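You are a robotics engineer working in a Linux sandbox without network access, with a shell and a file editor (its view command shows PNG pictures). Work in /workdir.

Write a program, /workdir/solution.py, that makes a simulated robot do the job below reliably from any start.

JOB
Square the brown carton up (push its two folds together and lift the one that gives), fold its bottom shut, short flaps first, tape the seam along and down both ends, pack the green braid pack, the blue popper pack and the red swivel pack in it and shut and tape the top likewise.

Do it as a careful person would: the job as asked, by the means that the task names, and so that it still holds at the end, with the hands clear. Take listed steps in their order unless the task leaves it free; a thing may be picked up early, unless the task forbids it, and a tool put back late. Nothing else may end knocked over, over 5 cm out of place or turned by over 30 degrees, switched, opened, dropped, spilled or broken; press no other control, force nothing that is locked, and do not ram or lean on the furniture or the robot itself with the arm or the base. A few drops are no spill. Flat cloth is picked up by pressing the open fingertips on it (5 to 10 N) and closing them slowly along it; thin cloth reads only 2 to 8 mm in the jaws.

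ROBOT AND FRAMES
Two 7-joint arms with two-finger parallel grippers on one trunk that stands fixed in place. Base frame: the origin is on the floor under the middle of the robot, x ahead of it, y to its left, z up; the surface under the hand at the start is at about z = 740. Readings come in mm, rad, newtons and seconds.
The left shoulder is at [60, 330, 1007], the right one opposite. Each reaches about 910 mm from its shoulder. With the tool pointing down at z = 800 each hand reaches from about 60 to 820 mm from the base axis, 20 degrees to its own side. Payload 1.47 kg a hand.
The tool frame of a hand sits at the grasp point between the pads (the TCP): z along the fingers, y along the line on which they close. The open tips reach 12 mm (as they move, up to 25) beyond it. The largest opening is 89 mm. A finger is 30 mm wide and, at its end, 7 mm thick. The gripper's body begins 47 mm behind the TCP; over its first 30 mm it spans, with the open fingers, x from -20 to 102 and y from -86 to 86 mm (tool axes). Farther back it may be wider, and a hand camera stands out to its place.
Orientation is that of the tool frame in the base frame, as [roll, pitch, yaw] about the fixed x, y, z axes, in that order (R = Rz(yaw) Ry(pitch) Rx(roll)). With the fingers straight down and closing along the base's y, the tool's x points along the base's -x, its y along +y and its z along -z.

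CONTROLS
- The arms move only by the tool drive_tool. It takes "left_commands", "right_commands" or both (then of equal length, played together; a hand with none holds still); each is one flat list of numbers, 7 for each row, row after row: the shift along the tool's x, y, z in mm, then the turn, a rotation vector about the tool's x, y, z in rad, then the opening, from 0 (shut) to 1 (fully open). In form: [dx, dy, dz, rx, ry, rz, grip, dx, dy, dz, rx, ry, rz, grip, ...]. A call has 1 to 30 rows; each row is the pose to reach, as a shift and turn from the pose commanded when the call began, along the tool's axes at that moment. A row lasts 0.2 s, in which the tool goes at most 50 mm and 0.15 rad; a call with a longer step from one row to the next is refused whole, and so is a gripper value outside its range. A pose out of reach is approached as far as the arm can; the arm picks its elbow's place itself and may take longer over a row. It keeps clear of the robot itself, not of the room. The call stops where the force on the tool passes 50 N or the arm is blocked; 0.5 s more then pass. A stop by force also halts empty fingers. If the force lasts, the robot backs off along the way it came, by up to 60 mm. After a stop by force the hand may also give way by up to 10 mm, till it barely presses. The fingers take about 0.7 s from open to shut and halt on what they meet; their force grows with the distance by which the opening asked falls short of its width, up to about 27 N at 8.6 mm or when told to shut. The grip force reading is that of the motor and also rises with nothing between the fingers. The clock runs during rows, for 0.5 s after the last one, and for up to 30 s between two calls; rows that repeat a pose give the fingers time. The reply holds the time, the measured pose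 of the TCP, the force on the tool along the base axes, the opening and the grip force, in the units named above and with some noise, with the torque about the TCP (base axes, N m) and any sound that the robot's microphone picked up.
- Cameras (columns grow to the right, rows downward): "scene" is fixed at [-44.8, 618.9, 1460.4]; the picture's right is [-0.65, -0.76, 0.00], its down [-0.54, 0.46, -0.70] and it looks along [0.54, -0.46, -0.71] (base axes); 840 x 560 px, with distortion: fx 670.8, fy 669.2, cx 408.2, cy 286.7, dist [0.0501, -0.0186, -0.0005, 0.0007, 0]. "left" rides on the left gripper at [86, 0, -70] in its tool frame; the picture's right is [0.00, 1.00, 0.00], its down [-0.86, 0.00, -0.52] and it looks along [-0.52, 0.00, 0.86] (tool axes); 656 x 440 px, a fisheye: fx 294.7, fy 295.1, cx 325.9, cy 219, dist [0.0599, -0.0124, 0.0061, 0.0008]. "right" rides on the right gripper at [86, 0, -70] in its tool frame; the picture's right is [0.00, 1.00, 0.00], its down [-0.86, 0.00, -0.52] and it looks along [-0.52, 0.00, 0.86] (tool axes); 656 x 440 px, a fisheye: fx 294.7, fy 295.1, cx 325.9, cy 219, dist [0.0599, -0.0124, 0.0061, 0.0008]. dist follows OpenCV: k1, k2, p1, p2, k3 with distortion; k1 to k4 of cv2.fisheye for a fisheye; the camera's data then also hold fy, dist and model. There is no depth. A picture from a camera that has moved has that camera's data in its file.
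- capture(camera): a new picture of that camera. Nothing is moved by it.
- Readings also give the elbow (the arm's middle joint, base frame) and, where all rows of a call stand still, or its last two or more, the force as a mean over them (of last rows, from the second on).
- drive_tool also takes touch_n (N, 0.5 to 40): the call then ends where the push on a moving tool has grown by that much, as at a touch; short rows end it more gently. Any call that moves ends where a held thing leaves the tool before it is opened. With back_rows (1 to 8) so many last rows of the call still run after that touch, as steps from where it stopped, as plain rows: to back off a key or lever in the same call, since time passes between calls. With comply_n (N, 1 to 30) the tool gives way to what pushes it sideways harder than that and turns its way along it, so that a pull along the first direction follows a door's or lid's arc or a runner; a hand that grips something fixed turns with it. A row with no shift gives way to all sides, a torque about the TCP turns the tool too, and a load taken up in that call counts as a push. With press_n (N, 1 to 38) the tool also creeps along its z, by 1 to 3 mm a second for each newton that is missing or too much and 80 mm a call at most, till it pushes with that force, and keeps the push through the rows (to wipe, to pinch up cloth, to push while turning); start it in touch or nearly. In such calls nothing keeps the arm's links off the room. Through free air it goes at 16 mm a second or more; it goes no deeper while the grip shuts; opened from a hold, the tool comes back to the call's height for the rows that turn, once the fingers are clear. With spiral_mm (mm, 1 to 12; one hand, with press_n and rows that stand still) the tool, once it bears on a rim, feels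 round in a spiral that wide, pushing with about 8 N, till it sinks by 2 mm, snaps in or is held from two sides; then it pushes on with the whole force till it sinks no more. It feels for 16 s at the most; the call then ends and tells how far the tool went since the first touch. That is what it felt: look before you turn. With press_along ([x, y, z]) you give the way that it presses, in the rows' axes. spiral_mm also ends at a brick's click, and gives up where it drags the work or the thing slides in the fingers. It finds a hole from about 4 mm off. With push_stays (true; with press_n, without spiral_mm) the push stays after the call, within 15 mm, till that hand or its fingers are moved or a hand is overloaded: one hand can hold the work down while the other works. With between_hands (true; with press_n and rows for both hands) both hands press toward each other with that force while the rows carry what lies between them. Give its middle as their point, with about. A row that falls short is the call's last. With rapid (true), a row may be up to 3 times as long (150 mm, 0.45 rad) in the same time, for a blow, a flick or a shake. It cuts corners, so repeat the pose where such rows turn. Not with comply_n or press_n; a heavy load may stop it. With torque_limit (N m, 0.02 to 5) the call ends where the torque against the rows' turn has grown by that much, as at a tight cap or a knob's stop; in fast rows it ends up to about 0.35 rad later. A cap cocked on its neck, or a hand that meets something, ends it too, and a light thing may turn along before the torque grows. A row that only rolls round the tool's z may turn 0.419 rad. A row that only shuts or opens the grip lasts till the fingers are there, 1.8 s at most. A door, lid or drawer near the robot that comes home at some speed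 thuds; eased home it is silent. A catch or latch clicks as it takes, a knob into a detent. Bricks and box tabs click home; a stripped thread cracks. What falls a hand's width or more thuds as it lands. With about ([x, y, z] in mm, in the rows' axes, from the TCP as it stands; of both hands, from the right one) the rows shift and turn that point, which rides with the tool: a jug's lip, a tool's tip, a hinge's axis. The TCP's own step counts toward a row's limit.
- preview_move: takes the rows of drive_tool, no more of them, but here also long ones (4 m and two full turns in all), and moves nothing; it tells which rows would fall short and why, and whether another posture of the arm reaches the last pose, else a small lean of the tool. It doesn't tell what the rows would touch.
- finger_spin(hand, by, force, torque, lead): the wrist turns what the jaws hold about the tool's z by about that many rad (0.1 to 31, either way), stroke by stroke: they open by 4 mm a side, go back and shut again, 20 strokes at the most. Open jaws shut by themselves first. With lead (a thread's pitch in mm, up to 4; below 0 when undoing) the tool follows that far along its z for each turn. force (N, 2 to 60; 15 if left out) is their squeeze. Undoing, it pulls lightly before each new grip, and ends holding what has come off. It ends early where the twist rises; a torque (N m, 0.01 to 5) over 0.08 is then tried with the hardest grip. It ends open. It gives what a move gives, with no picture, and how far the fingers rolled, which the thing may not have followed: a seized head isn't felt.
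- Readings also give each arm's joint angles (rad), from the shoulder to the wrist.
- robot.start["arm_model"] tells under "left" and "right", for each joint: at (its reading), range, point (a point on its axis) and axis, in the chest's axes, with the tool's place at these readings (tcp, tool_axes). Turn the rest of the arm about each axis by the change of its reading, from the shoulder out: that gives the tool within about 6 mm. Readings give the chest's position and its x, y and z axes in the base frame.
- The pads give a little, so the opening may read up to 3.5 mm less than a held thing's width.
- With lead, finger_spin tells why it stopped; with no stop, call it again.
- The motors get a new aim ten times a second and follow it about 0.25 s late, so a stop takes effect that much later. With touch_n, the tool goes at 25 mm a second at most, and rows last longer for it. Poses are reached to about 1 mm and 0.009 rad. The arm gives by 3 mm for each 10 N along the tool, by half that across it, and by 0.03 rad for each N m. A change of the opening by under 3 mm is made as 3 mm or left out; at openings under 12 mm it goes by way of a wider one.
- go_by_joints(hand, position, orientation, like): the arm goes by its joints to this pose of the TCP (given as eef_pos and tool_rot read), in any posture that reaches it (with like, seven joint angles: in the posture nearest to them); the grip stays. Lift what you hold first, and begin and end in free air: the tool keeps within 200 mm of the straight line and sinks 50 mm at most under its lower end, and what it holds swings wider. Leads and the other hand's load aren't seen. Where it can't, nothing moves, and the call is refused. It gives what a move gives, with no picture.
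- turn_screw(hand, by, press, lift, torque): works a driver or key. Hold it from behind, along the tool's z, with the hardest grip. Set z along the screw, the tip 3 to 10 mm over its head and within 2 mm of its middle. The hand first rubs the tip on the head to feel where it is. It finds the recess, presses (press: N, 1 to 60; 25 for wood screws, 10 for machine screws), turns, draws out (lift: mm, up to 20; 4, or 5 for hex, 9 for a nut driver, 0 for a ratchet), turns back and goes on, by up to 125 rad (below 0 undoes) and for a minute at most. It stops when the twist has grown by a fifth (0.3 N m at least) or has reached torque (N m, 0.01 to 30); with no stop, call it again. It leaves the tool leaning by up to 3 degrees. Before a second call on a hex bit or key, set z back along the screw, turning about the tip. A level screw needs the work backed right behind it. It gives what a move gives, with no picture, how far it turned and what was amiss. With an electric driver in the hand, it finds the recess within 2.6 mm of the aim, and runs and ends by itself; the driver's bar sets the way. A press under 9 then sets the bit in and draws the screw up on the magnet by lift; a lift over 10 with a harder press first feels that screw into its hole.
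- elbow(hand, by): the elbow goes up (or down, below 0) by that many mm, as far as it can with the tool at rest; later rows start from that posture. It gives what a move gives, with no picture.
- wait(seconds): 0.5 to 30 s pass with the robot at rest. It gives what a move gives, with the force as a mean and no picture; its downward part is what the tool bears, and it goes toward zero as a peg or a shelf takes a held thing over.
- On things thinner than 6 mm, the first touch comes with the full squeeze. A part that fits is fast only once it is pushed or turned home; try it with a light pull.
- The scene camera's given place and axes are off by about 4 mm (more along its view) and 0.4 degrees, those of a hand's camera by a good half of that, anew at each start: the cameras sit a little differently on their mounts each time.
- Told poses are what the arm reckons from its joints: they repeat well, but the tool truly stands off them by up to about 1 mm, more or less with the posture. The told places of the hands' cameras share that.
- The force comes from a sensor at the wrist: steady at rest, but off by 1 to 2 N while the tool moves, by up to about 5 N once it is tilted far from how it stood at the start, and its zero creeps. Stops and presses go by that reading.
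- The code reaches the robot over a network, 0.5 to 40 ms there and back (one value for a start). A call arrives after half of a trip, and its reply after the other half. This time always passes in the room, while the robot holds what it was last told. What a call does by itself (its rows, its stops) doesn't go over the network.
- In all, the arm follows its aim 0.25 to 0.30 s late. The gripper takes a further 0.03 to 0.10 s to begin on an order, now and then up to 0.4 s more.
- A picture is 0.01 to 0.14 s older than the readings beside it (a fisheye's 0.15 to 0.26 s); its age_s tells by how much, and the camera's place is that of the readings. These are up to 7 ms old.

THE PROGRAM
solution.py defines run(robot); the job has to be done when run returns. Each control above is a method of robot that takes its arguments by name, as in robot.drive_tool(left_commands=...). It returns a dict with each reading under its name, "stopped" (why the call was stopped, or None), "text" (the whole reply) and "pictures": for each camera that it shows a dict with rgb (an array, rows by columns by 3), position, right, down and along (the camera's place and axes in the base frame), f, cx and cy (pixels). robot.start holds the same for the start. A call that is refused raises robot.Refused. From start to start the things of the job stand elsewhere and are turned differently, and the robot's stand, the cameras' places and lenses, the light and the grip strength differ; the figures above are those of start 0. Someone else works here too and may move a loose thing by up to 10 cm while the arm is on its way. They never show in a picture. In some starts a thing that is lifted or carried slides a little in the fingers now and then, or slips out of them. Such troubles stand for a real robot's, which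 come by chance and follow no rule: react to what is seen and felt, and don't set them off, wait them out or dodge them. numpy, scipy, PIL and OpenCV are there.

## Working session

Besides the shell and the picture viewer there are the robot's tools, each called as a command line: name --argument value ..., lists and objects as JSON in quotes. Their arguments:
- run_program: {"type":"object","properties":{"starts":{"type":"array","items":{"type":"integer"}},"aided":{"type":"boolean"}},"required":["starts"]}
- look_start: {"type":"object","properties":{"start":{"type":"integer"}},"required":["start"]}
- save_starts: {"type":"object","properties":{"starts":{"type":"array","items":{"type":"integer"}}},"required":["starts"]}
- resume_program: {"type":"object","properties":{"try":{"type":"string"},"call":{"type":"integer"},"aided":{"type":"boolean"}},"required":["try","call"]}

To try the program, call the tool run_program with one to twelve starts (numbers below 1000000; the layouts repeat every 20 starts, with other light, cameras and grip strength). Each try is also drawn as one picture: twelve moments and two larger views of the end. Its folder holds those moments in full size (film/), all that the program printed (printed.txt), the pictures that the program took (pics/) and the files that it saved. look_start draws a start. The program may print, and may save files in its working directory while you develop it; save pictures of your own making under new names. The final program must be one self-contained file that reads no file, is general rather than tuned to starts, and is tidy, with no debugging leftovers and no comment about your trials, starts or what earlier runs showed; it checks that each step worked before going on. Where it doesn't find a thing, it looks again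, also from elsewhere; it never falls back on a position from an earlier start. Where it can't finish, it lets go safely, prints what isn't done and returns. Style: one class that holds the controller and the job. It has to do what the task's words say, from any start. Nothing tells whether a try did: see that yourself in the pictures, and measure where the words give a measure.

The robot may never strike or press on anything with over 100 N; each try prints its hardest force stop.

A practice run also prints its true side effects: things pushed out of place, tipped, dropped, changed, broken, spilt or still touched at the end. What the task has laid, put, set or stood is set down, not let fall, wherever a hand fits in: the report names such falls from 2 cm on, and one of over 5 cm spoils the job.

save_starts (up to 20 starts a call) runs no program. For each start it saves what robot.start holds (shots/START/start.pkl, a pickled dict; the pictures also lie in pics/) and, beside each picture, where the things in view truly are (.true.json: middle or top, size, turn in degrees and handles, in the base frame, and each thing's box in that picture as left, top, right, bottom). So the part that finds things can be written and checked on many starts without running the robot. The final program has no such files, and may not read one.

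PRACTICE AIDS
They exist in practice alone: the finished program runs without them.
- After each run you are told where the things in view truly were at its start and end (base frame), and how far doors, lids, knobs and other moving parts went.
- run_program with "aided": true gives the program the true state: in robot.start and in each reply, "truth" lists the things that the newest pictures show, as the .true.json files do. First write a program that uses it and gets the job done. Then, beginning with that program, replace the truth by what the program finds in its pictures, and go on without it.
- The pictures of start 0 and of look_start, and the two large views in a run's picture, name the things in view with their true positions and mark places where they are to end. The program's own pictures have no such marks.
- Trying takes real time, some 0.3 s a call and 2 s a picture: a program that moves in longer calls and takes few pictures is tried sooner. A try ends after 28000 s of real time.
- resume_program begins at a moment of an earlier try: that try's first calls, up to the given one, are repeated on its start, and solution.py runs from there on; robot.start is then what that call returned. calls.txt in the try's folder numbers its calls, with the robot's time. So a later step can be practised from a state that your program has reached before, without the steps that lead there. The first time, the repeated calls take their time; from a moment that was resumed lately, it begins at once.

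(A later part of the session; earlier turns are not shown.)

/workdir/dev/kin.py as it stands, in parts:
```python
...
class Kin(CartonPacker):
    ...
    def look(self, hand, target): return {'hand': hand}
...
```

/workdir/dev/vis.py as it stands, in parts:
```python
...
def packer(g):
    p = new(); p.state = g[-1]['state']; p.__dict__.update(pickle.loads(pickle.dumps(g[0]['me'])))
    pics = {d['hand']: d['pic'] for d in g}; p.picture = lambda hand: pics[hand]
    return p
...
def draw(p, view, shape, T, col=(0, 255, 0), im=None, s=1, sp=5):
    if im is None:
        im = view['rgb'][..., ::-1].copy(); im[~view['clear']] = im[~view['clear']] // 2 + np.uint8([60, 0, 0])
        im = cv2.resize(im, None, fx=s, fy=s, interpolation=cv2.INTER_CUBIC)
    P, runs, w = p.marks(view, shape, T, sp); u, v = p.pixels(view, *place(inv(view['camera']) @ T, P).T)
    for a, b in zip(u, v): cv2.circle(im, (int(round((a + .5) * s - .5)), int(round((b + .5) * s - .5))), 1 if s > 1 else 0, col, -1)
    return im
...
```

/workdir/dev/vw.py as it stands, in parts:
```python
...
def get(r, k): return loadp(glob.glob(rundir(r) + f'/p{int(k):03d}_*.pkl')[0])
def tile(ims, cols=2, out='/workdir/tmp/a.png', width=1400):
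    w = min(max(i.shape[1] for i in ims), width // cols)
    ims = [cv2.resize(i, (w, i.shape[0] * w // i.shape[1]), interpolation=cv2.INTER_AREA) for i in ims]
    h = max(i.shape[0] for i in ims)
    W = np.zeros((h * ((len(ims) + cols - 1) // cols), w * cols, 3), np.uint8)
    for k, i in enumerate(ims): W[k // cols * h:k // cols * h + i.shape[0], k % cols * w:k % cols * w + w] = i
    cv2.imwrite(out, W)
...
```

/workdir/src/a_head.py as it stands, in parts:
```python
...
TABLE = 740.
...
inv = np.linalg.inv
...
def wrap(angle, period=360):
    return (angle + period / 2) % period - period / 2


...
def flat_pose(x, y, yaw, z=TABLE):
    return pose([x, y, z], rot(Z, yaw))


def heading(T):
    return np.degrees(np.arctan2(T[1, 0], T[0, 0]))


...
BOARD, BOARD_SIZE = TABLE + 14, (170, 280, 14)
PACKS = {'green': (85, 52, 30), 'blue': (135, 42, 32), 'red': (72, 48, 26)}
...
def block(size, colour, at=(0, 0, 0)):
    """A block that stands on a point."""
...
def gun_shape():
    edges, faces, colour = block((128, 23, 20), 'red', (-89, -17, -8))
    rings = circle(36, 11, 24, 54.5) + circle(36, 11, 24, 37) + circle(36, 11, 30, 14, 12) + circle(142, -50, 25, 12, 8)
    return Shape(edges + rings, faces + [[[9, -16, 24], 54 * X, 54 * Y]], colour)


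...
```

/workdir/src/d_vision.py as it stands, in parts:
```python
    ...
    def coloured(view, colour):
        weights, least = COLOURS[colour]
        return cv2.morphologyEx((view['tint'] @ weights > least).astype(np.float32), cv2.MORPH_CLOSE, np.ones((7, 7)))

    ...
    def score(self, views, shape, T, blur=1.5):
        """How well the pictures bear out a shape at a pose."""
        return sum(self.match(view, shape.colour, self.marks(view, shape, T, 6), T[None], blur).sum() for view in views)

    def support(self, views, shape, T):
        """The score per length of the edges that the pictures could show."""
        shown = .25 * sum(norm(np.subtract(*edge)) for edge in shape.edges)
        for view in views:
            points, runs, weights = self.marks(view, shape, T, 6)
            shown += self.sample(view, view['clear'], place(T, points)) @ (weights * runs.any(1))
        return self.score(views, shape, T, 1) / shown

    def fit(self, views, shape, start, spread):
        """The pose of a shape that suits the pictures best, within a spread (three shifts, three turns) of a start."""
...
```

```bash
cd /workdir; cat src/f_tape.py src/g_run.py
```

```text
    # ------------------------------------------------------------------ taping

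    def with_gun(self, y, z, slope):
        """The left hand's pose that puts the gun's roller over the seam; the handle leads along y, raised by a slope."""
        return self.lid() @ touching([0, y, z], aim(-X, -cos(slope) * Y - sin(slope) * Z), ROLLER) @ self.gun_grasp

    def gun_ready(self):
        return self.with_gun(200, 130, 55)

    def tack_way(self):
        return [self.with_gun(y, z, 55) for y, z in ((40, 100), (5, 25), (5, ROLLER_RADIUS), (100, ROLLER_RADIUS), (170, 100))]

    def strip_way(self):
        end = HALF_LENGTH + ROLLER_RADIUS
        return [self.with_gun(*station) for station in (
            (0, 110, 80), (-end - 25, 60, 90), (-end - 12, -50, 90), (-end, 12, 90), (-90, 12, 85), (60, 12, 48), (end, 12, 28), (end, -50, 28),
            (end + 80, -10, 35), (end + 70, 100, 50))]

    def slide_gun(self, goal):
        """Takes the lying gun from above and slides it to the pose that goal gives. Gives where it lay."""
        def plan():
            return {'left': [shift(up * Z, T @ STEEP_GRASP) for T, up in ((self.gun, 130), (self.gun, 0), (goal(), 0), (goal(), 130))]}
        self.set_grip(left=.6)
        way = self.grasp('left', plan, self.find_gun, HANDLE_WIDTH)
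        self.drive({'left': way[2]}, step=8)
        lay, self.gun = self.gun, goal()
        self.set_grip(left=.6)
        self.drive({'left': way[3]}, step=15)
        self.find_gun()
        return lay

    def restore_gun(self):
        if self.gun_home is not None and moved(self.gun, self.gun_home) > 20:
            self.slide_gun(lambda: self.gun_home)
            if moved(self.gun, self.gun_home) > 30:
                raise RuntimeError('the tape gun is not in its place')

    def take_gun(self):
        """A gun that lies too near the shoulder for the slanted grasp is first slid away from it."""
        def too_near():
            return 510 - norm(self.gun[:2, 3] - (60, 330))

        def plan():
            if too_near() > 40:
                raise RuntimeError('the tape gun lies too near')
            grasp = self.gun @ GUN_GRASP
            return {'left': [shift(130 * Z, grasp), grasp, shift(260 * Z, grasp), self.gun_ready()]}
        if too_near() > 25:
            lay = self.slide_gun(lambda: shift(max(too_near(), 0) * np.array([.95, .35, 0]), self.gun))
            self.gun_home = lay if self.gun_home is None else self.gun_home
        self.gun_grasp = GUN_GRASP
        self.set_grip(left=.6)
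        way = self.grasp('left', plan, self.find_gun, HANDLE_WIDTH)
        self.load['left'] = carried(inv(GUN_GRASP), GUN_BALLS)
        self.nudge('left', 30 * Z, step=6)
        self.drive({'left': way[2]}, step=20)
        self.check_gun()

    def is_tacked(self):
        view, = self.watch(['right'])
        tacked = np.median([self.tape_contrast(view, y) for y in (45, 60, 75)]) > LEAST_CONTRAST
        self.flaps[self.upper_end()][2:] = 90 if tacked else 51
        return tacked

    def is_taped(self):
        """Glare may hide the tape on the lid from one of the cameras."""
        views = self.watch()
        lid = [max(self.tape_contrast(view, y) for view in views) for y in range(-100, 101, 50)]
        ends = [self.tape_contrast(view, SIDE[view['hand']] * HALF_LENGTH, -24) for view in views]
        return min(lid + ends) > LEAST_CONTRAST

    def tape(self):
        """The right hand holds the carton whenever the gun moves near it."""
        end = self.upper_end()
        if end not in self.taped:
            if self.load['left'] is None:
                self.take_gun()
            else:
                self.travel('left', [self.gun_ready()])
            if not self.is_tacked():
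                self.tack()
                if not self.is_tacked():
                    raise RuntimeError('the tape does not keep the flaps shut')
            self.lay_strip()
        if self.load['left'] is not None:
            self.put_back('left')
            self.find_gun()
        self.let_up()
        if not self.is_taped():
            self.taped.remove(end)
            raise RuntimeError('the tape does not reach along the seam and down both ends')

    def hold_down(self, holder, obstacles, force):
        """Presses on the flaps with the right hand, whose pose at a height over them the holder gives."""
        flaps = self.carton_top() - self.lid()[2, 3]
        self.set_grip(right=.65)
        self.approach(lambda: {'right': [holder(flaps + 65), holder(0)]}, lambda: self.find_box(['right']), obstacles)
        self.drive({'right': holder(flaps + 12)}, step=20)
        self.drive({'right': holder(4)}, step=6)
        self.press('right', force)
        if abs((self.at('right') - holder(0))[2, 3]) > 7:
            raise RuntimeError('the flaps do not shut')

    def let_up(self):
        if (self.at('right') - self.lid())[2, 3] < 60:
            self.nudge('right', 20 * Z, step=4)
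            self.nudge('right', [-40, -40, 110], step=20, loose=True)

    def sweep_of(self, way):
        """Balls that fill the left arm and the gun along a way."""
        return self.balls('left', self.postures('left', way, NOTHING)[1][0]).reshape(-1, 4)

    def tack(self):
        """Holds the long flaps shut and tapes them together beside the hand."""
        def holder(up):
            return self.lid() @ touching([0, -75, up], rot(X, 30) @ aim(-Z, -Y), (15, 0, 20))
        self.hold_down(holder, self.sweep_of(self.tack_way()), 14)
        self.travel('left', [self.gun_ready(), *self.tack_way()])
        self.check_gun()
        way = self.tack_way()
        self.travel('left', way)
        self.drive({'left': way[1]}, step=20, rest=1)
        if not self.push('left', -Z, 7, 25):
            raise RuntimeError('the roller did not meet the flaps')
        self.nudge('left', way[3][:3, 3] - way[2][:3, 3], step=5)
        self.nudge('left', 15 * Z, step=5)
        self.drive({'left': [way[4], self.gun_ready()]}, step=15, loose=True)
        self.let_up()
        self.flaps[self.upper_end()][:] = 90

    def lay_strip(self):
        """Holds the carton and lays one strip up one end, along the seam and down the other end."""
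        def holder(up):
            return self.lid() @ touching([72, -70, up], rot(Z, -22) @ rot(Y, 29) @ UPRIGHT, (15, 0, 20))

        def offset(y, z, slope):
            return self.box[:3, :3].T @ (self.aimed['left'] - self.with_gun(y, z, slope))[:3, 3]
        self.hold_down(holder, self.sweep_of(self.strip_way()), 20)
        self.travel('left', self.strip_way())
        self.check_gun()
        way, seam, end, bite = self.strip_way(), self.box[:3, 1], HALF_LENGTH + ROLLER_RADIUS, 5
        self.drive({'left': way[:2]})
        self.drive({'left': way[2]}, step=15, rest=1)
        zero = self.force('left')
        if not self.push('left', seam, 5.5, 35, give=1.6):
            raise RuntimeError('the roller did not meet the end wall')
        deep = offset(-end, -50, 90)[1]
        self.drive({'left': [self.with_gun(deep - end, -4, 90), self.with_gun(deep + 6 - end, 6, 90),
                             self.with_gun(-100, ROLLER_RADIUS - bite, 87)]}, step=4)
        for y, slope in ((-40, 72), (30, 55), (HALF_LENGTH - 25, 36), (HALF_LENGTH - 5, 30)):
            bite += np.clip(.7 * (7 - self.pushing('left', -Z, zero)), -4, 4)
            self.drive({'left': self.with_gun(y, ROLLER_RADIUS - bite, slope)}, step=5)
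        self.drive({'left': [self.with_gun(end - 3, ROLLER_RADIUS - bite, 28), self.with_gun(end + 6, 2, 28),
                             self.with_gun(end + 6, -8, 28)]}, step=4, rest=1)
        if not self.push('left', -seam, 5.5, 30, give=1.6):
            raise RuntimeError('the roller did not meet the other end wall')
        self.nudge('left', -42 * Z, step=4)
        self.nudge('left', 25 * seam, step=5)
        self.taped.append(self.upper_end())
        self.drive({'left': way[-2:]}, step=15, loose=True)

    # ------------------------------------------------------------------ packing

    def room_beside(self, colour, T):
        """How far the other packs keep from the sides of a pack at a pose."""
        length, width, _ = PACKS[colour]
        others = [outline(self.packs[other], PACKS[other]) for other in self.packs if other != colour]
        x, y, _ = np.abs(place(inv(T), np.reshape(others, (-1, 3)))).T
        return y[x < length / 2 + 3].min(initial=999) - width / 2

    def facing(self, colour, T):
        """Of the right hand's two poses on a pack, half a turn apart, the one that suits its berth and spares the carton."""
        def merit(grasp):
            return grasp[:3, 0] @ rot(Z, BERTHS[colour].turn / 3)[:, 0] + min(self.carton_gap(carried(grasp, GRIPPER_BALLS)[None])[0], 25) / 5
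        return max([self.packs[colour] @ pose(0 * Z, rot(Z, half)) @ T for half in (0, 180)], key=merit)

    def free_pack(self, colour):
        """Draws a pack away from a neighbour that leaves no room for a finger."""
        (_, width, height), T = PACKS[colour], self.packs[colour]
        least = min(self.room_beside(colour, T), 5) - 1
        for by in sorted(itertools.product(range(-120, 121, 15), range(-40, 41, 5), [0]), key=norm):
            rooms = [self.room_beside(colour, T @ pose(t * np.array(by))) for t in (.25, .5, .75, 1)]
            borne = T[2, 3] < BOARD - 1 or self.on_board(T @ pose(by), 10)
            if rooms[-1] > FINGER_ROOM + 5 and min(rooms) > least and borne:
                self.set_grip(right=(width - 24) / 89)
                return self.drag('right', lambda: self.facing(colour, touching(height * Z, UPRIGHT, (0, 0, 24))), T[:3, :3] @ by,
                                 lambda: self.find_pack(colour))
        raise RuntimeError(f'no room beside the {colour} pack')

    def in_hand(self, colour):
        return touching([-BERTHS[colour].ahead, 0, PACKS[colour][2] - 15], rot(Y, BERTHS[colour].lean) @ UPRIGHT, (0, 0, 22))

    def entry(self, colour):
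        """The right hand's way from over the carton, where it leans toward its shoulder, to just over a pack's berth."""
        (turn, lean, x, y, _), grasp = BERTHS[colour], self.in_hand(colour)
        low, rim = FLOOR + grasp[2, 3], HALF_HEIGHT + LONG_HINGE[2] + LONG_FLAP
        if turn:
            stations = ((0, .7 * y, rim + 60), (0, .7 * y, rim), (0, .7 * y, low + 50), (0, y, low + 46), (0, y, low + 4))
        else:       # across the seam the camera just fits between the long flaps: it goes in first and leans on the far one
            stations = [(x + aside, y, z) for aside, z in ((-6, rim + 60), (-7, rim), (-8, rim - 55), (-8, rim - 73), (8, rim - 74),
                                                           (8, rim - 90), (0, rim - 100), (0, low + 4))]
        return [self.box @ pose(station, rot(X, 10 * (k == 0)) @ rot(Z, turn) @ grasp[:3, :3]) for k, station in enumerate(stations)]

    def take_pack(self, colour):
        def plan():
            grasp, entry = self.facing(colour, self.in_hand(colour)), self.entry(colour)
            return {'right': [shift(130 * Z, grasp), grasp, shift(220 * Z, grasp), shift(15 * Z, entry[0]), entry[1], entry[-1]]}

        def look():
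            off = self.find_pack(colour)
            if self.room_beside(colour, self.packs[colour]) > FINGER_ROOM:
                return off
            self.nudge('right', max(self.packs[colour][2, 3] + 170 - self.at('right')[2, 3], 0) * Z)
            self.free_pack(colour)
            self.set_grip(right=(width + 13) / 89)
            return np.inf
        length, width, _ = PACKS[colour]
        self.set_grip(right=(width + 13) / 89)
        way = self.grasp('right', plan, look, width)
        self.load['right'] = carried(inv(self.in_hand(colour)), np.array([[x, 0, 15, 26] for x in (26 - length / 2, length / 2 - 26)]))
        self.nudge('right', 20 * Z, step=6)
        self.drive({'right': way[2]}, step=25)

    def pack(self, colour):
        """Takes a pack from the board and sets it down on the carton's floor."""
        if colour not in self.packed:
            if self.load['right'] is None:
                self.take_pack(colour)
            way = self.entry(colour)
            self.travel('right', [shift(15 * Z, way[0]), way[1], way[-1]])
            self.find_box()
            way = self.entry(colour)
            self.drive({'right': way[0]})
            if self.drive({'right': way[1:]}, step=5, touch_n=6) and (self.at('right') - way[-1])[2, 3] > 10:
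                raise RuntimeError('the hand did not get into the carton')
            if not self.push('right', -Z, 2.5, 20):
                raise RuntimeError("the carton's floor was not felt")
            self.load['right'] = None
            self.packed.append(colour)
            del self.packs[colour]
            self.set_grip(right=(PACKS[colour][1] + 6) / 89)
            self.nudge('right', 25 * Z, step=6)
            self.drive({'right': [shift((way[1] - self.aimed['right'])[2, 3] * Z, self.aimed['right']), way[0]]}, step=12, loose=True)
            self.check_pack(colour)
        self.watch()

    def check_pack(self, colour):
        """Looks into the carton from over a pack's berth."""
        berth = shift(-4 * Z, self.entry(colour)[-1]) @ inv(self.in_hand(colour))
        self.seek([self.look('right', berth[:3, 3])], colour + ' pack in the carton', [(block(PACKS[colour], colour), berth)], (25, 25), 15)

    # ------------------------------------------------------------------ the job

    def steps(self):
        return [('finding the things', lambda: self.spot is not None or self.survey()),
                ('squaring the carton', self.square),
                ('standing it bottom up', lambda: self.turn_to(180)),
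                ('folding the bottom', self.fold),
                ('turning it for the tape', lambda: self.turn_to(180, TAPING_YAW)),
                ('taping the bottom', self.tape),
                ('standing it upright', lambda: self.turn_to(0)),
                *[(f'packing the {colour} pack', lambda colour=colour: self.pack(colour)) for colour in PACKS],
                ('folding the top', self.fold),
                ('turning it for the tape again', lambda: self.turn_to(0, TAPING_YAW)),
                ('taping the top', self.tape),
                ('putting the tape gun in its place', self.restore_gun)]

    def recover(self):
        """Gets clear after a failure and finds out anew how things stand."""
        self.back_off()
        self.survey()

    def persist(self, step):
        """Tries a step several times. Gives what went wrong at last, or None."""
        for self.attempt in range(4):
            try:
                if self.attempt:
                    self.recover()
                step()
                return None
            except (RuntimeError, self.robot.Refused) as error:
                trouble = error
        return trouble

    def let_go(self):
        with suppress(RuntimeError, self.robot.Refused):
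            self.back_off()
        for hand in HANDS:
            with suppress(RuntimeError, self.robot.Refused):
                if self.load[hand] is not None:
                    self.put_back(hand)
        with suppress(RuntimeError, self.robot.Refused):
            self.restore_gun()

    def work(self):
        steps = self.steps()
        for done, (_, step) in enumerate(steps):
            trouble = self.persist(step)
            if trouble:
                self.let_go()
                print(f'Stopped because {trouble}. Not done: ' + '; '.join(name for name, _ in steps[done:]) + '.')
                return
        print('The carton is packed and taped.')
```

```bash
cd /workdir; cat src/z_dev.py src/mk.py src/y_final.py; cat dev/sm; cat dev/vis.py dev/vw.py dev/ed.py dev/t7.py
```

```text
import pickle, time, traceback, base64
LOG = open('log.txt', 'w')
def log(*a): print(*a, file=LOG, flush=True)
KEEP = 'grip load back spot box board roll wall flaps gun gun_grasp gun_home packs packed taped taken_from aimed arm_model chest mount'.split()
NAMES = {'green': 'green braid pack', 'blue': 'blue popper pack', 'red': 'red swivel pack'}

class Dev(CartonPacker):
    def __init__(self, robot):
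        self.saved = pickle.loads(base64.b64decode(RESUME)) if RESUME else None
        if self.saved: robot.start['arm_model'] = self.saved['arm_model']; robot.start.setdefault('chest position', self.saved['chest'])
        super().__init__(robot)
        self.n = 0; self.nfail = 0; self.truth = {}; self.fresh = {}; self.npic = 0; self.step = ''
        if self.saved: self.__dict__.update(self.saved)
        for t in robot.start.get('truth') or []: self.truth[t['name']] = t

    def who(self):
        st = [f for f in traceback.extract_stack()[:-2] if f.name not in ('call', 'drive', 'nudge', 'run', '<lambda>', '<module>', 'work', 'move', 'who', 'persist', 'logged', 'press', '<listcomp>', '_run_code')]
        return '/'.join(f'{f.name[:12]}' for f in st[-2:]) + f':{st[-1].lineno}'

    def call(self, control, **a):
        t0 = time.time()
        try: r = super().call(control, **a)
        except self.robot.Refused as e:
            log('   REFUSED', control, str(e)[:150]); raise
        self.n += 1
        for t in r.get('truth') or []: self.truth[t['name']] = self.fresh[t['name']] = t
        if control != 'capture' and (control != 'go_by_joints' or r['stopped']):
            L = self.state
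            extra = ' | '.join(l for l in r['text'].split('\n') if not l.startswith(('left_', 'right_', 'chest', 'time', 'left joints', 'right joints', 'stops so far')))
            extra = extra.replace("the force on the tool changed by as much as was asked; the commanded pose now lies on the row's line, as far along as the tool got", 'touch')
            hands = [h for h in HANDS if h + '_commands' in a or a.get('hand') == h or control == 'wait' or (L[h + '_ft_force'][2] > 5)]
            log(f'{self.n} {L["time"]:.0f}s', control[:2], self.who(), *['%s%s f%s o%.0f' % (h[0].upper(), np.round(L[h + '_eef_pos']).astype(int).tolist(), np.round(L[h + '_ft_force'], 1).tolist(), L[h + '_opening']) for h in hands], self.angles(), extra[:170])
        return r

    def angles(self):
        t = self.truth
        if 'brown carton' not in t: return ''
        g = lambda n: '%.0f' % abs(t['brown carton ' + n]['now']) if 'brown carton ' + n in t else '?'
        c = t['brown carton']; e = 'top' if self.roll == 0 else 'bottom'
        s = 'w%s %s %s %d/%d' % (g('left wall'), ','.join(g(f'{s} {e} flap') for s in ('right', 'left', 'back', 'front')), np.array(c['centre']).astype(int).tolist(), c['yaw'] + 90, c['tilt'])
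        if s == getattr(self, 'lasts', ''): return ''
        self.lasts = s
        return '<' + s + '>'

    def travel(self, hand, way, obstacles=NOTHING):
        super().travel(hand, way, obstacles)
        c = self.follow(hand, self.joints(hand)[None], way, np.vstack([self.arm_balls(OTHER[hand]), obstacles]))[0][0]
        if c > 2: log('   COST %.1f' % c, hand, np.degrees(self.joints(hand)).round().astype(int).tolist())

    def route(self, hand, target, around, attempt):
        t0 = time.process_time(); r = super().route(hand, target, around, attempt)
        log('   route' if r else '   NOROUTE', hand, attempt, len(r), np.degrees(self.joints(hand)).round().astype(int).tolist(), np.degrees(target).round().astype(int).tolist(), '%.1fs' % (time.process_time() - t0))
        return r

    def swing(self, hand, route):
        ok = super().swing(hand, route)
        if not ok: log('   SWINGFAIL', hand, np.degrees(self.joints(hand)).round().astype(int).tolist())
        return ok

    def in_reach(self, hand, way):
        rows = [v for T in way for v in self.row(hand, T)]
        t = self.robot.preview_move(**{hand + '_commands': rows})['text']; self.n += 1
        if 'fall short' in t and 'joint 7' not in t: log('   preview', t[:120])
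        return 'fall short' not in t

    def picture(self, hand):
        r = self.call('capture', camera=hand); p = r['pictures'][hand]
        self.npic += 1
        d = dict(p); d['rgb'] = cv2.imencode('.png', p['rgb'])[1]
        tag = [f.name for f in traceback.extract_stack() if f.name.startswith(('find_', 'check_', 'watch', 'survey'))]
        pickle.dump(dict(pic=d, hand=hand, n=self.n, truth=r.get('truth'), state={k: v for k, v in self.state.items() if k not in ('pictures', 'truth', 'text')}, step=self.step, who=[f.name for f in traceback.extract_stack()][-6:], me={k: getattr(self, k) for k in KEEP}), open(f'p{self.npic:03d}_{hand}_{tag[0] if tag else ""}.pkl', 'wb'))
        return p

    def work(self):
        for k, (name, step) in enumerate(self.steps()):
            if self.saved and k < self.saved['k']: continue
            if k > LAST: break
            self.step = name
            pickle.dump(dict({a: getattr(self, a) for a in KEEP}, k=k, n=self.n, truth=self.truth), open(f's{k:02d}.state', 'wb'))
            log('==', k, name, 'call', self.n)
            if self.persist(lambda: self.logged(step)):
                self.let_go(); print('GAVE UP', name); return
        else: print('done')

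    def logged(self, step, *a):
        try: return step(*a)
        except (RuntimeError, self.robot.Refused) as e:
            log('FAILED', self.step, e); print('FAILED', self.step, 'call', self.n, str(e)[:90]); self.nfail += 1
            if self.nfail > FAILS: raise SystemExit
            raise

    def recover(self): self.logged(super().recover)

    def look(self, hand, target):
        if getattr(self, 'looked', 0) != self.n: self.fresh = {}
        v = super().look(hand, target); self.looked = self.n
        return v

    def calibrate(self, views):
        super().calibrate(views)
        log('   mount', *[np.append(m[:3, 3], np.degrees(Rotation.from_matrix(m[:3, :3]).as_rotvec())).round(2).tolist() for m in self.mount.values()])

    def off(self, name, T, TT):
        if TT is None: return ''
        e = inv(TT) @ T; a = wrap(heading(e), 180); bad = norm(e[:3, 3]) > 5 or abs(a) > 2.5
        return ('VISBAD ' if bad else '') + 'err %.1f %.1f %.1f %.1f' % (*e[:3, 3], a)

    def true_pose(self, name, z):
        t = self.fresh.get(name)
        return t and flat_pose(*t['centre'][:2], t['yaw'], t['centre'][2] - z)

    def true_box(self):
        t = self.fresh; wall = self.wall
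        for n in ('left wall', 'right wall'):
            if 'brown carton ' + n in t: wall = t['brown carton ' + n]['now']
        c = t.get('brown carton') or t.get('brown carton inside')
        if not c: return None
        yaw = wrap(c['yaw'] + 90, 180); R = rot(Z, yaw) @ rot(Y, self.roll)
        F = np.array(c['centre']) if 'brown carton' in t else c['top'] - R @ [-86.7, 0, -44.3]
        return flat_pose(*(F + R @ [-1.7 - 85 * sin(wall), -85 * cos(wall), 0])[:2], yaw)

    def seek(self, views, name, guesses, reach, turn):
        try: k, T = super().seek(views, name, guesses, reach, turn)
        except RuntimeError as e: log('   not found', name); raise
        c = name.split()[0]
        TT = self.true_pose(NAMES[c], PACKS[c][2] / 2) if c in NAMES else self.true_pose('red tape gun', 0) if c == 'tape' else self.true_pose('order board', 7) if c == 'board' else self.true_box()
        log('   seek', name, k, T[:3, 3].round().astype(int).tolist(), '%.0f sup %.3f' % (heading(T), self.support(views, guesses[k][0], T)), self.off(name, T, TT))
        return k, T

    def log_box(self, what, views):
        e = self.upper_end()
        log('  ', what, self.box[:2, 3].round().astype(int).tolist(), '%.1f' % heading(self.box), 'w%.0f' % self.wall, self.flaps[e].astype(int).tolist() if e else '', 'sup %.3f' % self.support(views, carton_shape(self.roll, self.wall, self.flaps), self.box), self.off('box', self.box, self.true_box()), self.angles())

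    def seek_box(self, hands):
        old = self.box; views = super().seek_box(hands)
        if moved(old, self.box) > 10: log('   MOVED box', (inv(old) @ self.box)[:2, 3].round(), round(heading(self.box) - heading(old)))
        if not any(f.name == 'watch' for f in traceback.extract_stack()): self.log_box('box', views)
        return views

    def watch(self, hands=HANDS, measure=None):
        views = super().watch(hands, measure); self.log_box('watch', views); return views

    def find_things(self, views):
        for t in self.truth.values(): self.fresh.setdefault(t['name'], t)
        super().find_things(views); log('   spot', self.spot.round(), 'back', np.round(self.back))

    def tape_contrast(self, view, y, z=0):
        c = super().tape_contrast(view, y, z); self.cs = getattr(self, 'cs', []) + [round(float(c), 2)]; return c

    def is_tacked(self):
        self.cs = []; r = super().is_tacked(); log('   tape', self.cs, r); return r

    def is_taped(self):
        self.cs = []; r = super().is_taped(); log('   tape', self.cs, r); return r

    def find_gun(self):
        d = super().find_gun()
        if d > 8: log('   MOVED gun %.0f' % d); print('moved gun %.0f' % d)
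        return d

    def find_pack(self, colour):
        d = super().find_pack(colour); log('   room %.0f' % self.room_beside(colour, self.packs[colour]))
        if d > 8: log('   MOVED', colour, round(d)); print('moved', colour, round(d))
        return d

    def check_gun(self):
        super().check_gun(); G = self.at('left') @ inv(self.gun_grasp); D = GUN_GRASP @ inv(self.gun_grasp); s = ''
        g = self.fresh.get('red tape gun')
        if g and g.get('handles'):
            c, h = place(inv(G), g['centre']), place(inv(G), g['handles'][0]); a = np.degrees(np.arctan2(h[2] - c[2], c[0] - h[0]))
            s = 'err %s pitch %.1f roller z %.1f' % (c.round(1).tolist(), a, c[2] - 142 * sin(a))
        log('   gun in hand', D[:3, 3].round(1).tolist(), '%.1f' % np.degrees(np.arcsin(-D[2, 0])), s)

    def entry(self, colour):
        t = self.fresh.get(NAMES[colour])
        if t and self.load['right'] is not None and self.looked == self.n and getattr(self, 'said', 0) != self.n:
            self.said = self.n; log('   pack in hand', place(self.in_hand(colour) @ inv(self.at('right')), t['centre']).round(1).tolist(), 'tilt', t.get('tilt'))
        return super().entry(colour)


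def run(robot):
    try: Dev(robot).work()
    except SystemExit: print('STOPPED')
#!/usr/bin/env python3
"""mk.py aided|dev|final [last=K] [from=RUN:K]"""
import sys, glob, base64, pickle, os, py_compile
mode = sys.argv[1]; opt = dict(a.split('=') for a in sys.argv[2:])
parts = sorted(glob.glob('/workdir/src/[a-g]_*.py'))
s = ''.join(open(p).read() for p in parts)
if mode == 'final':
    s += open('/workdir/src/y_final.py').read()
else:
    res = None
    if 'from' in opt:
        r, k = opt['from'].split(':'); r, _, st = r.partition('s'); d = glob.glob(f'/workdir/runs/{int(r):03d}_start{st or "*"}')[0]
        b = open(f'{d}/s{int(k):02d}.state', 'rb').read(); res = base64.b64encode(b).decode()
        print('resume', os.path.basename(d), 'call', pickle.loads(b)['n'])
    s += open('/workdir/src/z_dev.py').read() + f"\nFAILS = {opt.get('fails', 4)}\nLAST = {opt.get('last', 99)}\nRESUME = {res!r}\n"
open('/workdir/solution.py', 'w').write(s); py_compile.compile('/workdir/solution.py', doraise=True)


def run(robot):
    CartonPacker(robot).work()
#!/bin/bash
# sm RUN [pattern]: the notable lines of each try
for d in /workdir/runs/$(printf %03d $1)_*; do echo "#### $(basename $d)"; grep -E "${2:-FAILED|VISBAD|MOVED|COST|NOROUTE|SWINGFAIL|not found|tape \[}" $d/log.txt | cut -c1-${3:-190}; grep -A12 Traceback $d/printed.txt | tail -n 4; done
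from off import *
import vw, cv2, os
time.sleep = lambda s: None
def groups(run):
    """consecutive pictures of one look"""
    ds = [vw.loadp(f) for f in sorted(glob.glob(vw.rundir(run) + '/p*.pkl'))]; out = []
    for d in ds:
        d['tag'] = d['name'].split('_', 2)[2]
        if out and out[-1][-1]['n'] + 1 == d['n'] and out[-1][-1]['tag'] == d['tag'] and len(out[-1]) == 1 and d['hand'] != out[-1][-1]['hand']: out[-1].append(d)
        else: out.append([d])
    return out
def packer(g):
    p = new(); p.state = g[-1]['state']; p.__dict__.update(pickle.loads(pickle.dumps(g[0]['me'])))
    pics = {d['hand']: d['pic'] for d in g}; p.picture = lambda hand: pics[hand]
    return p
def truths(g): return {t['name']: t for d in g for t in d['truth'] or []}
def true_box(g, roll, wall, flaps):
    t = truths(g); flaps = {e: f.copy() for e, f in flaps.items()}
    for n in ('left wall', 'right wall'):
        if 'brown carton ' + n in t: wall = t['brown carton ' + n]['now']
    for end, e in ((-1, 'bottom'), (1, 'top')):
        for k, s in enumerate(('right', 'left', 'back', 'front')):
            if f'brown carton {s} {e} flap' in t: flaps[end][k] = t[f'brown carton {s} {e} flap']['now']
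    if 'brown carton' in t: c = t['brown carton']; F = np.array(c['centre']); R = rot(Z, wrap(c['yaw'] + 90, 180)) @ rot(Y, roll)
    elif 'brown carton inside' in t: c = t['brown carton inside']; R = rot(Z, wrap(c['yaw'] + 90, 180)) @ rot(Y, roll); F = c['top'] - R @ [-86.7, 0, -44.3]
    else: return None, wall, flaps
    m = F + R @ [-1.7 - 85 * sin(wall), -85 * cos(wall), 0]
    return flat_pose(*m[:2], wrap(c['yaw'] + 90, 180)), wall, flaps
def draw(p, view, shape, T, col=(0, 255, 0), im=None, s=1, sp=5):
    if im is None:
        im = view['rgb'][..., ::-1].copy(); im[~view['clear']] = im[~view['clear']] // 2 + np.uint8([60, 0, 0])
        im = cv2.resize(im, None, fx=s, fy=s, interpolation=cv2.INTER_CUBIC)
    P, runs, w = p.marks(view, shape, T, sp); u, v = p.pixels(view, *place(inv(view['camera']) @ T, P).T)
    for a, b in zip(u, v): cv2.circle(im, (int(round((a + .5) * s - .5)), int(round((b + .5) * s - .5))), 1 if s > 1 else 0, col, -1)
    return im
def mount_of(run):
    f = vw.rundir(run) + '/mount.pkl'
    if not os.path.exists(f):
        views = []
        for g in groups(run):
            p = packer(g)
            for d in g:
                if len(views) < 2 or d['n'] % 2: v = p.look(d['hand'], np.array([450, 100, 800.])); del v['edges'], v['tint']; views.append(v)
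        p.calibrate(views[:18]); pickle.dump(p.mount, open(f, 'wb'))
    return pickle.load(open(f, 'rb'))
def mstr(m): return ' | '.join(str(np.append(m[h][:3, 3], np.degrees(Rotation.from_matrix(m[h][:3, :3]).as_rotvec())).round(2).tolist()) for h in HANDS)
import sys, glob, pickle, cv2, numpy as np
def rundir(r):
    r = str(r)
    if r == '-': return sorted(glob.glob('/workdir/runs/*'))[-1]
    a, _, s = r.partition('s')
    return glob.glob(f'/workdir/runs/{int(a):03d}_start{s or "*"}')[0]
def loadp(f):
    d = pickle.load(open(f, 'rb')); d['pic']['rgb'] = cv2.imdecode(d['pic']['rgb'], 1); r = f.split('/')[-2]; d['name'] = r[1:3] + 's' + r.split('start')[1] + ' ' + f.split('/')[-1][1:-4]; d['file'] = f
    return d
def get(r, k): return loadp(glob.glob(rundir(r) + f'/p{int(k):03d}_*.pkl')[0])
def tile(ims, cols=2, out='/workdir/tmp/a.png', width=1400):
    w = min(max(i.shape[1] for i in ims), width // cols)
    ims = [cv2.resize(i, (w, i.shape[0] * w // i.shape[1]), interpolation=cv2.INTER_AREA) for i in ims]
    h = max(i.shape[0] for i in ims)
    W = np.zeros((h * ((len(ims) + cols - 1) // cols), w * cols, 3), np.uint8)
    for k, i in enumerate(ims): W[k // cols * h:k // cols * h + i.shape[0], k % cols * w:k % cols * w + w] = i
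    cv2.imwrite(out, W)
def label(im, s):
    cv2.putText(im, s, (4, 22), 0, .8, (0, 255, 255), 2); return im
if __name__ == '__main__':
    cols = int(sys.argv[1]); ims = []; r = '-'
    for a in sys.argv[2:]:
        if ':' in a: r, a = a.split(':')
        d = get(r, a); ims.append(label(d['pic']['rgb'][..., ::-1].copy(), d['name']))
    tile(ims, cols)
import os
os.chdir('/workdir/src')
def sub(f, a, b, n=1):
    s = open(f).read(); assert a in s, (f, a); open(f, 'w').write(s.replace(a, b) if n == 0 else s.replace(a, b, n))
def between(f, a, b, new):
    s = open(f).read(); i = s.index(a); j = s.index(b, i) if b else len(s); open(f, 'w').write(s[:i] + new + s[j:])
from vis import *
import json
def at_step(run, k):
    s = pickle.load(open(f'{vw.rundir(run)}/s{k:02d}.state', 'rb'))
    g = [g for g in groups(run) if g[-1]['n'] <= s['n']][-1]
    p = packer(g); p.__dict__.update({a: b for a, b in s.items() if a not in ('k', 'n', 'truth')}); return p
D = lambda q: np.degrees(q).round().astype(int).tolist()
if __name__ == '__main__':
    p = at_step('35s3', 5); grasp = p.gun @ GUN_GRASP; way = [shift(130 * Z, grasp), grasp, shift(260 * Z, grasp), p.gun_ready()]
    around = p.balls('right', p.joints('right')[None])[0]
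    costs, passed = p.postures('left', way, around); here = p.joints('left')[None]; print('here', D(here[0]))
    hz = np.max([p.hazard('left', here + t * (passed[:, 0] - here), around) for t in np.linspace(.05, .95, 16)], 0)
    seen = []
    for c, h, q in zip(costs, hz, passed):
        if any(abs(q[0] - s).max() < .5 for s in seen) or c > 9: continue
        seen.append(q[0]); print('%.1f %.1f' % (c, h), D(q[0]), D(q[3]), D(q[-1]))
    for s in range(20):
        t = {}
        for f in glob.glob(f'/workdir/shots/{s}/pics/*.true.json'):
            j = json.load(open(f)); j = j if isinstance(j, list) else j.get('things', j)
            t.update({x['name']: x for x in j})
        g = t.get('red tape gun'); c = t.get('brown carton')
        print(s, g and (g['centre'][:2], g['yaw']), c and c['centre'][:2], end=' ; ')
```

```bash
cd /workdir/dev; cat off.py t2.py; ls ../runs | tail -n 12; ls ../runs/040_start0 | head -100 | tr '\n' ' '; python3 vw.py 2 40s12:31 32 40s0:54 56
```

```text
import sys, glob, pickle, numpy as np
exec(''.join(open(p).read() for p in sorted(glob.glob('/workdir/src/[a-g]_*.py'))))
class FakeRobot:
    start = pickle.load(open('/workdir/shots/17/start.pkl', 'rb'))
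    class Refused(Exception): pass
def new(): return CartonPacker(FakeRobot())
from vis import *
import sys
ims = []
for a in sys.argv[1:]:
  run, k = a.split(':')
  for g in groups(run):
    if int(g[0]['name'].split()[1][:3]) != int(k): continue
    p = packer(g); T, wall, flaps = true_box(g, p.roll, p.wall, p.flaps)
    views = [p.look(d['hand'], p.box[:3, 3] + 150 * Z) for d in g]
    if T is None: T = p.box
    for v, d in zip(views, g):
        im = draw(p, v, carton_shape(p.roll, wall, flaps), T, s=2, sp=6); ims.append(vw.label(im[:700, 300:1000].copy(), d['name'][:9]))
vw.tile(ims, 2)
035_start1
035_start3
036_start14
036_start3
037_start14
037_start3
038_start14
039_start14
040_start0
040_start10
040_start11
040_start12
calls.txt film film.png log.txt p001_right_survey.pkl p002_right_survey.pkl p003_right_survey.pkl p004_right_survey.pkl p005_left_survey.pkl p006_left_survey.pkl p007_left_survey.pkl p008_left_survey.pkl p009_left_find_box.pkl p010_right_find_box.pkl p011_left_watch.pkl p012_right_watch.pkl p013_left_find_box.pkl p014_right_find_box.pkl p015_left_watch.pkl p016_right_watch.pkl p017_left_find_box.pkl p018_right_find_box.pkl p019_left_watch.pkl p020_right_watch.pkl p021_left_find_box.pkl p022_right_find_box.pkl p023_left_find_box.pkl p024_right_find_box.pkl p025_left_watch.pkl p026_right_watch.pkl p027_left_find_box.pkl p028_right_find_box.pkl p029_left_watch.pkl p030_right_watch.pkl p031_left_find_gun.pkl p032_left_find_gun.pkl p033_left_check_gun.pkl p034_right_watch.pkl p035_right_find_box.pkl p036_left_check_gun.pkl p037_right_watch.pkl p038_right_find_box.pkl p039_left_check_gun.pkl p040_right_survey.pkl p041_right_survey.pkl p042_left_survey.pkl p043_left_survey.pkl p044_left_watch.pkl p045_right_watch.pkl p046_left_find_box.pkl p047_right_find_box.pkl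 p048_left_watch.pkl p049_right_watch.pkl p050_left_find_box.pkl p051_right_find_box.pkl p052_left_watch.pkl p053_right_watch.pkl p054_right_find_pack.pkl p055_right_find_pack.pkl p056_right_survey.pkl p057_right_survey.pkl p058_left_survey.pkl p059_left_survey.pkl p060_right_find_pack.pkl p061_right_find_pack.pkl p062_right_survey.pkl p063_right_survey.pkl p064_left_survey.pkl p065_left_survey.pkl p066_right_find_pack.pkl p067_right_find_pack.pkl p068_left_find_box.pkl p069_right_find_box.pkl p070_right_check_pack.pkl p071_left_watch.pkl p072_right_watch.pkl p073_right_find_pack.pkl p074_right_find_pack.pkl p075_left_find_box.pkl p076_right_find_box.pkl p077_right_check_pack.pkl p078_left_watch.pkl p079_right_watch.pkl p080_right_find_pack.pkl p081_right_find_pack.pkl pics printed.txt s00.state s01.state s02.state s03.state s04.state s05.state s06.state s07.state s08.state s09.state solution.py 
```

View /workdir/tmp/a.png

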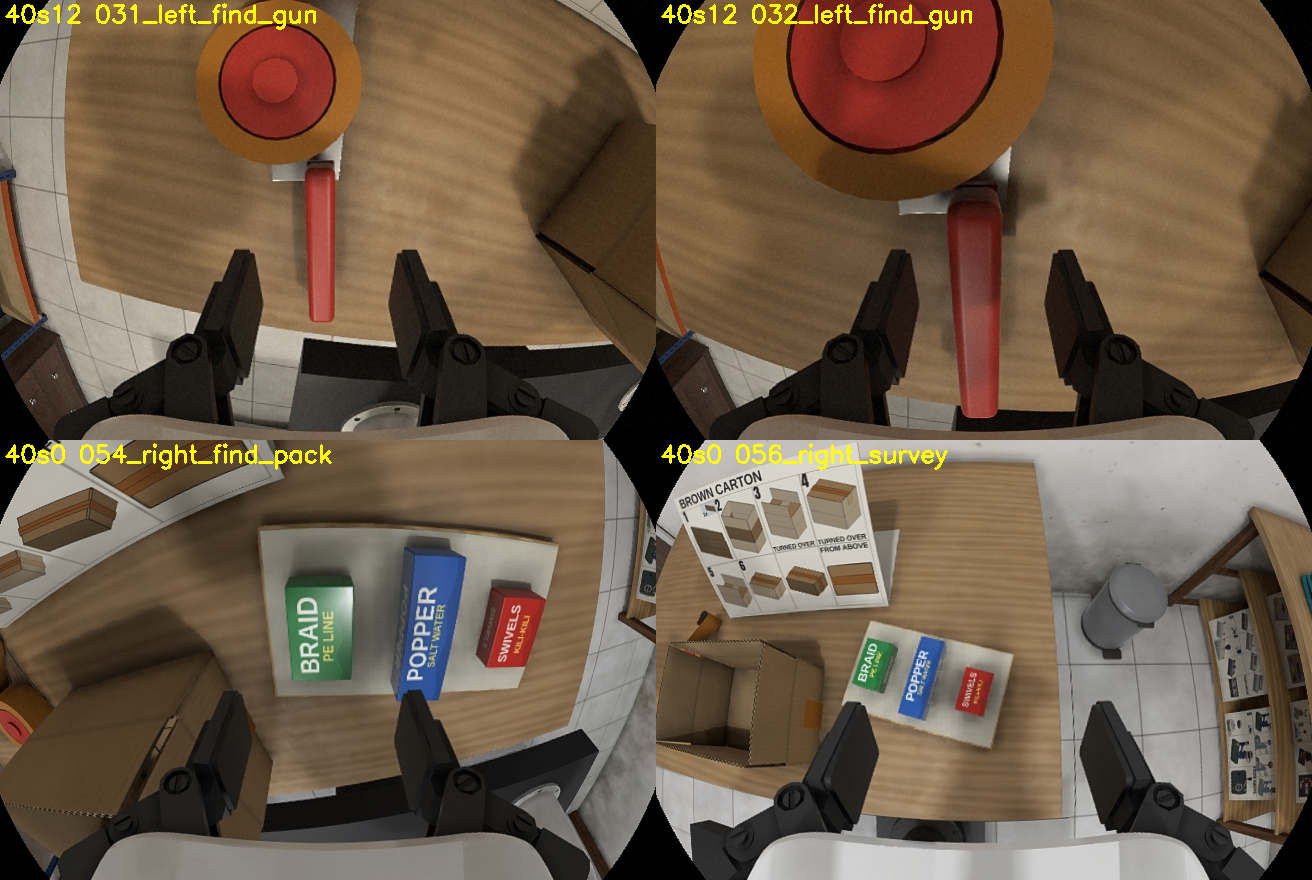

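```bash
cd /workdir/dev; cat > t10.py <<'EOF'
from vis import *
def tp(d, name, z):
    t = {t['name']: t for t in d['truth']}.get(name)
    return t and flat_pose(*t['centre'][:2], t['yaw'], t['centre'][2] - z)
def err(TT, T):
    e = inv(TT) @ T; return '%.1f %.1f %.1f %.1f' % (*e[:3, 3], wrap(heading(e), 180))
if __name__ == '__main__':
    ims = []
    d = vw.get('40s0', 54); p = packer([d]); v = p.look('right', p.packs['green'][:3, 3])
    TT = tp(d, 'green braid pack', 15); sh = block(PACKS['green'], 'green')
    print('true', p.score([v], sh, TT), p.support([v], sh, TT), 'known', err(TT, p.packs['green']))
    for level in (BOARD, TABLE):
        T = p.fit([v], sh, flat_pose(*p.packs['green'][:2, 3], 0, level), (110, 110, 0, 0, 0, 90)); print(err(TT, T), p.score([v], sh, T), p.support([v], sh, T))
    B = tp(d, 'order board', 7); print('board', err(B, p.board)); T = p.fit([v], block(BOARD_SIZE, 'white'), p.board, (110, 110, 0, 0, 0, 30)); print(err(B, T), p.support([v], block(BOARD_SIZE, 'white'), T))
    ims.append(draw(p, v, sh, TT, s=1))
    for c in ('green', 'white'): ims.append(np.dstack([p.coloured(v, c) * 255] * 3).astype(np.uint8))
    d = vw.get('40s12', 32); p = packer([d]); v = p.look('left', p.gun[:3, 3]); TT = tp(d, 'red tape gun', 0); sh = gun_shape()
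    print('gun true', p.score([v], sh, TT), p.support([v], sh, TT), err(TT, p.gun))
    T = p.fit([v], sh, p.gun, (110, 110, 0, 0, 0, 40)); print(err(TT, T), p.score([v], sh, T), p.support([v], sh, T))
    im = draw(p, v, sh, TT, sp=3); ims.append(draw(p, v, sh, T, (255, 0, 255), im, sp=3))
    vw.tile(ims)
EOF
OMP_NUM_THREADS=1 python3 t10.py; grep -n -B8 -A3 "not found" ../runs/040_start0/log.txt | cut -c1-170 | head -40
```

```text
true 98.26951107989642 0.21449830654732613 known 1.3 -0.7 0.0 -0.8
-1.1 -0.2 0.0 -0.0 102.69850299239727 0.2272381873399414
-5.9 0.3 -14.0 -0.5 71.09493942032388 0.15279477330517394
board 0.3 -0.6 0.0 -0.0
0.7 -1.4 0.0 -0.1 0.14070145356919084
gun true 15.759672282290305 -0.000800550386177998 -0.5 -2.8 0.0 -0.5
-2.1 11.9 0.0 -22.9 114.02291564682537 0.14931919420292622
279-399 635s dr travel/travel:337 R[558, -32, 921] f[0.0, 0.3, -0.3] o65  hardest press of base, trunk or arm so far: 35 N
280-   seek board 0 [516, -115, 740] -14 sup 0.141 err 0.7 -1.4 0.0 -0.1
281-   seek green pack 0 [537, -26, 754] -14 sup 0.227 err -1.1 -0.2 0.0 -0.0
282-   seek blue pack 0 [515, -113, 754] -14 sup 0.171 err -1.3 0.0 0.0 -0.3
283-   seek red pack 0 [493, -201, 754] -14 sup 0.174 err -0.8 -0.7 0.0 -0.4
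284-   room 42
285-401 639s dr take_pack/grasp:372 R[556, -32, 825] f[-0.2, 0.1, -0.1] o65  hardest press of base, trunk or arm so far: 35 N
286-   seek board 0 [515, -114, 740] -16 sup 0.102 err -1.0 -0.8 0.0 -1.5
287:   not found green pack
288:FAILED packing the green pack the green pack is not found
289-403 642s wa recover/back_off:416 L[418, 412, 1092] f[-0.5, 0.5, 0.8] o89 R[556, -32, 826] f[0.0, 0.1, -0.1] o65  hardest press of base, trunk or arm so far: 35 N
290-404 644s dr recover/back_off:424 L[418, 412, 1092] f[-0.7, 0.3, 0.9] o89 R[556, -31, 850] f[0.0, -0.1, 0.0] o65  hardest press of base, trunk or arm so far: 35 N
291-405 648s dr recover/back_off:424 L[418, 412, 1092] f[-0.6, 0.5, 0.8] o89 R[556, -32, 1080] f[0.2, 0.3, -0.4] o65  hardest press of base, trunk or arm so far: 35 N
--
307-   seek red pack 0 [494, -199, 740] -15 sup 0.241 VISBAD err -0.1 0.9 -14.0 -1.2
308-   spot [445. 213.] back [615. 267.]
309-425 672s dr take_pack/set_grip:290 R[447, -198, 1195] f[-0.6, -0.4, 0.5] o65  hardest press of base, trunk or arm so far: 35 N
310-   route right 0 2 [-41, -51, 35, 122, 38, 70, -9] [-16, -15, 9, 143, 3, 52, -7] 0.0s
311-430 676s dr travel/travel:337 R[426, -374, 907] f[0.0, 0.2, 0.4] o65  hardest press of base, trunk or arm so far: 35 N
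312-   seek board 0 [548, -440, 740] -90 sup 0.121 VISBAD err 110.3 -309.7 0.0 -75.9
313-   seek green pack 0 [312, -313, 754] -90 sup 0.054 VISBAD err -149.5 -332.6 0.0 -75.9
314-   seek green pack 0 [294, -311, 740] -90 sup 0.053 VISBAD err -167.4 -335.4 -14.0 -76.3
315:   not found blue pack
316-   seek red pack 0 [493, -201, 754] -14 sup 0.179 err -0.4 -1.6 0.0 -0.0
317-   seek red pack 0 [492, -190, 740] -14 sup 0.156 VISBAD err -4.4 9.4 -14.0 0.3
318-   room -7
319-   MOVED green 304
320-432 680s dr approach/look:1316 R[425, -374, 910] f[0.0, 0.1, 0.1] o65  hardest press of base, trunk or arm so far: 35 N
321-433 681s dr free_pack/set_grip:290 R[425, -374, 910] f[0.0, 0.2, 0.0] o28  hardest press of base, trunk or arm so far: 35 N
322-   route right 0 4 [-15, -16, 8, 143, 2, 52, -6] [-70, -34, 51, 135, -152, -70, 56] 0.0s
323-440 688s dr travel/travel:337 R[294, -311, 969] f[0.1, -0.1, 0.2] o28  hardest press of base, trunk or arm so far: 35 N
324-   seek board 0 [561, -432, 740] -90 sup 0.161 VISBAD err 120.8 -298.2 0.0 -76.2
325-   seek green pack 0 [304, -289, 754] 90 sup 0.051 VISBAD err -163.4 -311.5 0.0 -76.5
326:   not found green pack
327:FAILED packing the green pack the green pack is not found
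328-442 691s wa recover/back_off:416 L[446, 349, 1196] f[-0.4, 0.4, 0.2] o89 R[294, -311, 969] f[0.3, -0.1, 0.2] o28  hardest press of base, trunk or arm so far: 35 N
329-443 693s dr recover/back_off:424 L[446, 349, 1196] f[-0.5, 0.4, 0.5] o89 R[294, -311, 993] f[-0.2, -0.5, 0.0] o28  hardest press of base, trunk or arm so far: 35 N
330-444 694s dr recover/back_off:424 L[446, 349, 1196] f[-0.3, 0.2, 0.6] o89 R[295, -311, 1080] f[-0.1, -0.1, -0.2] o28  hardest press of base, trunk or arm so far: 35 N
```

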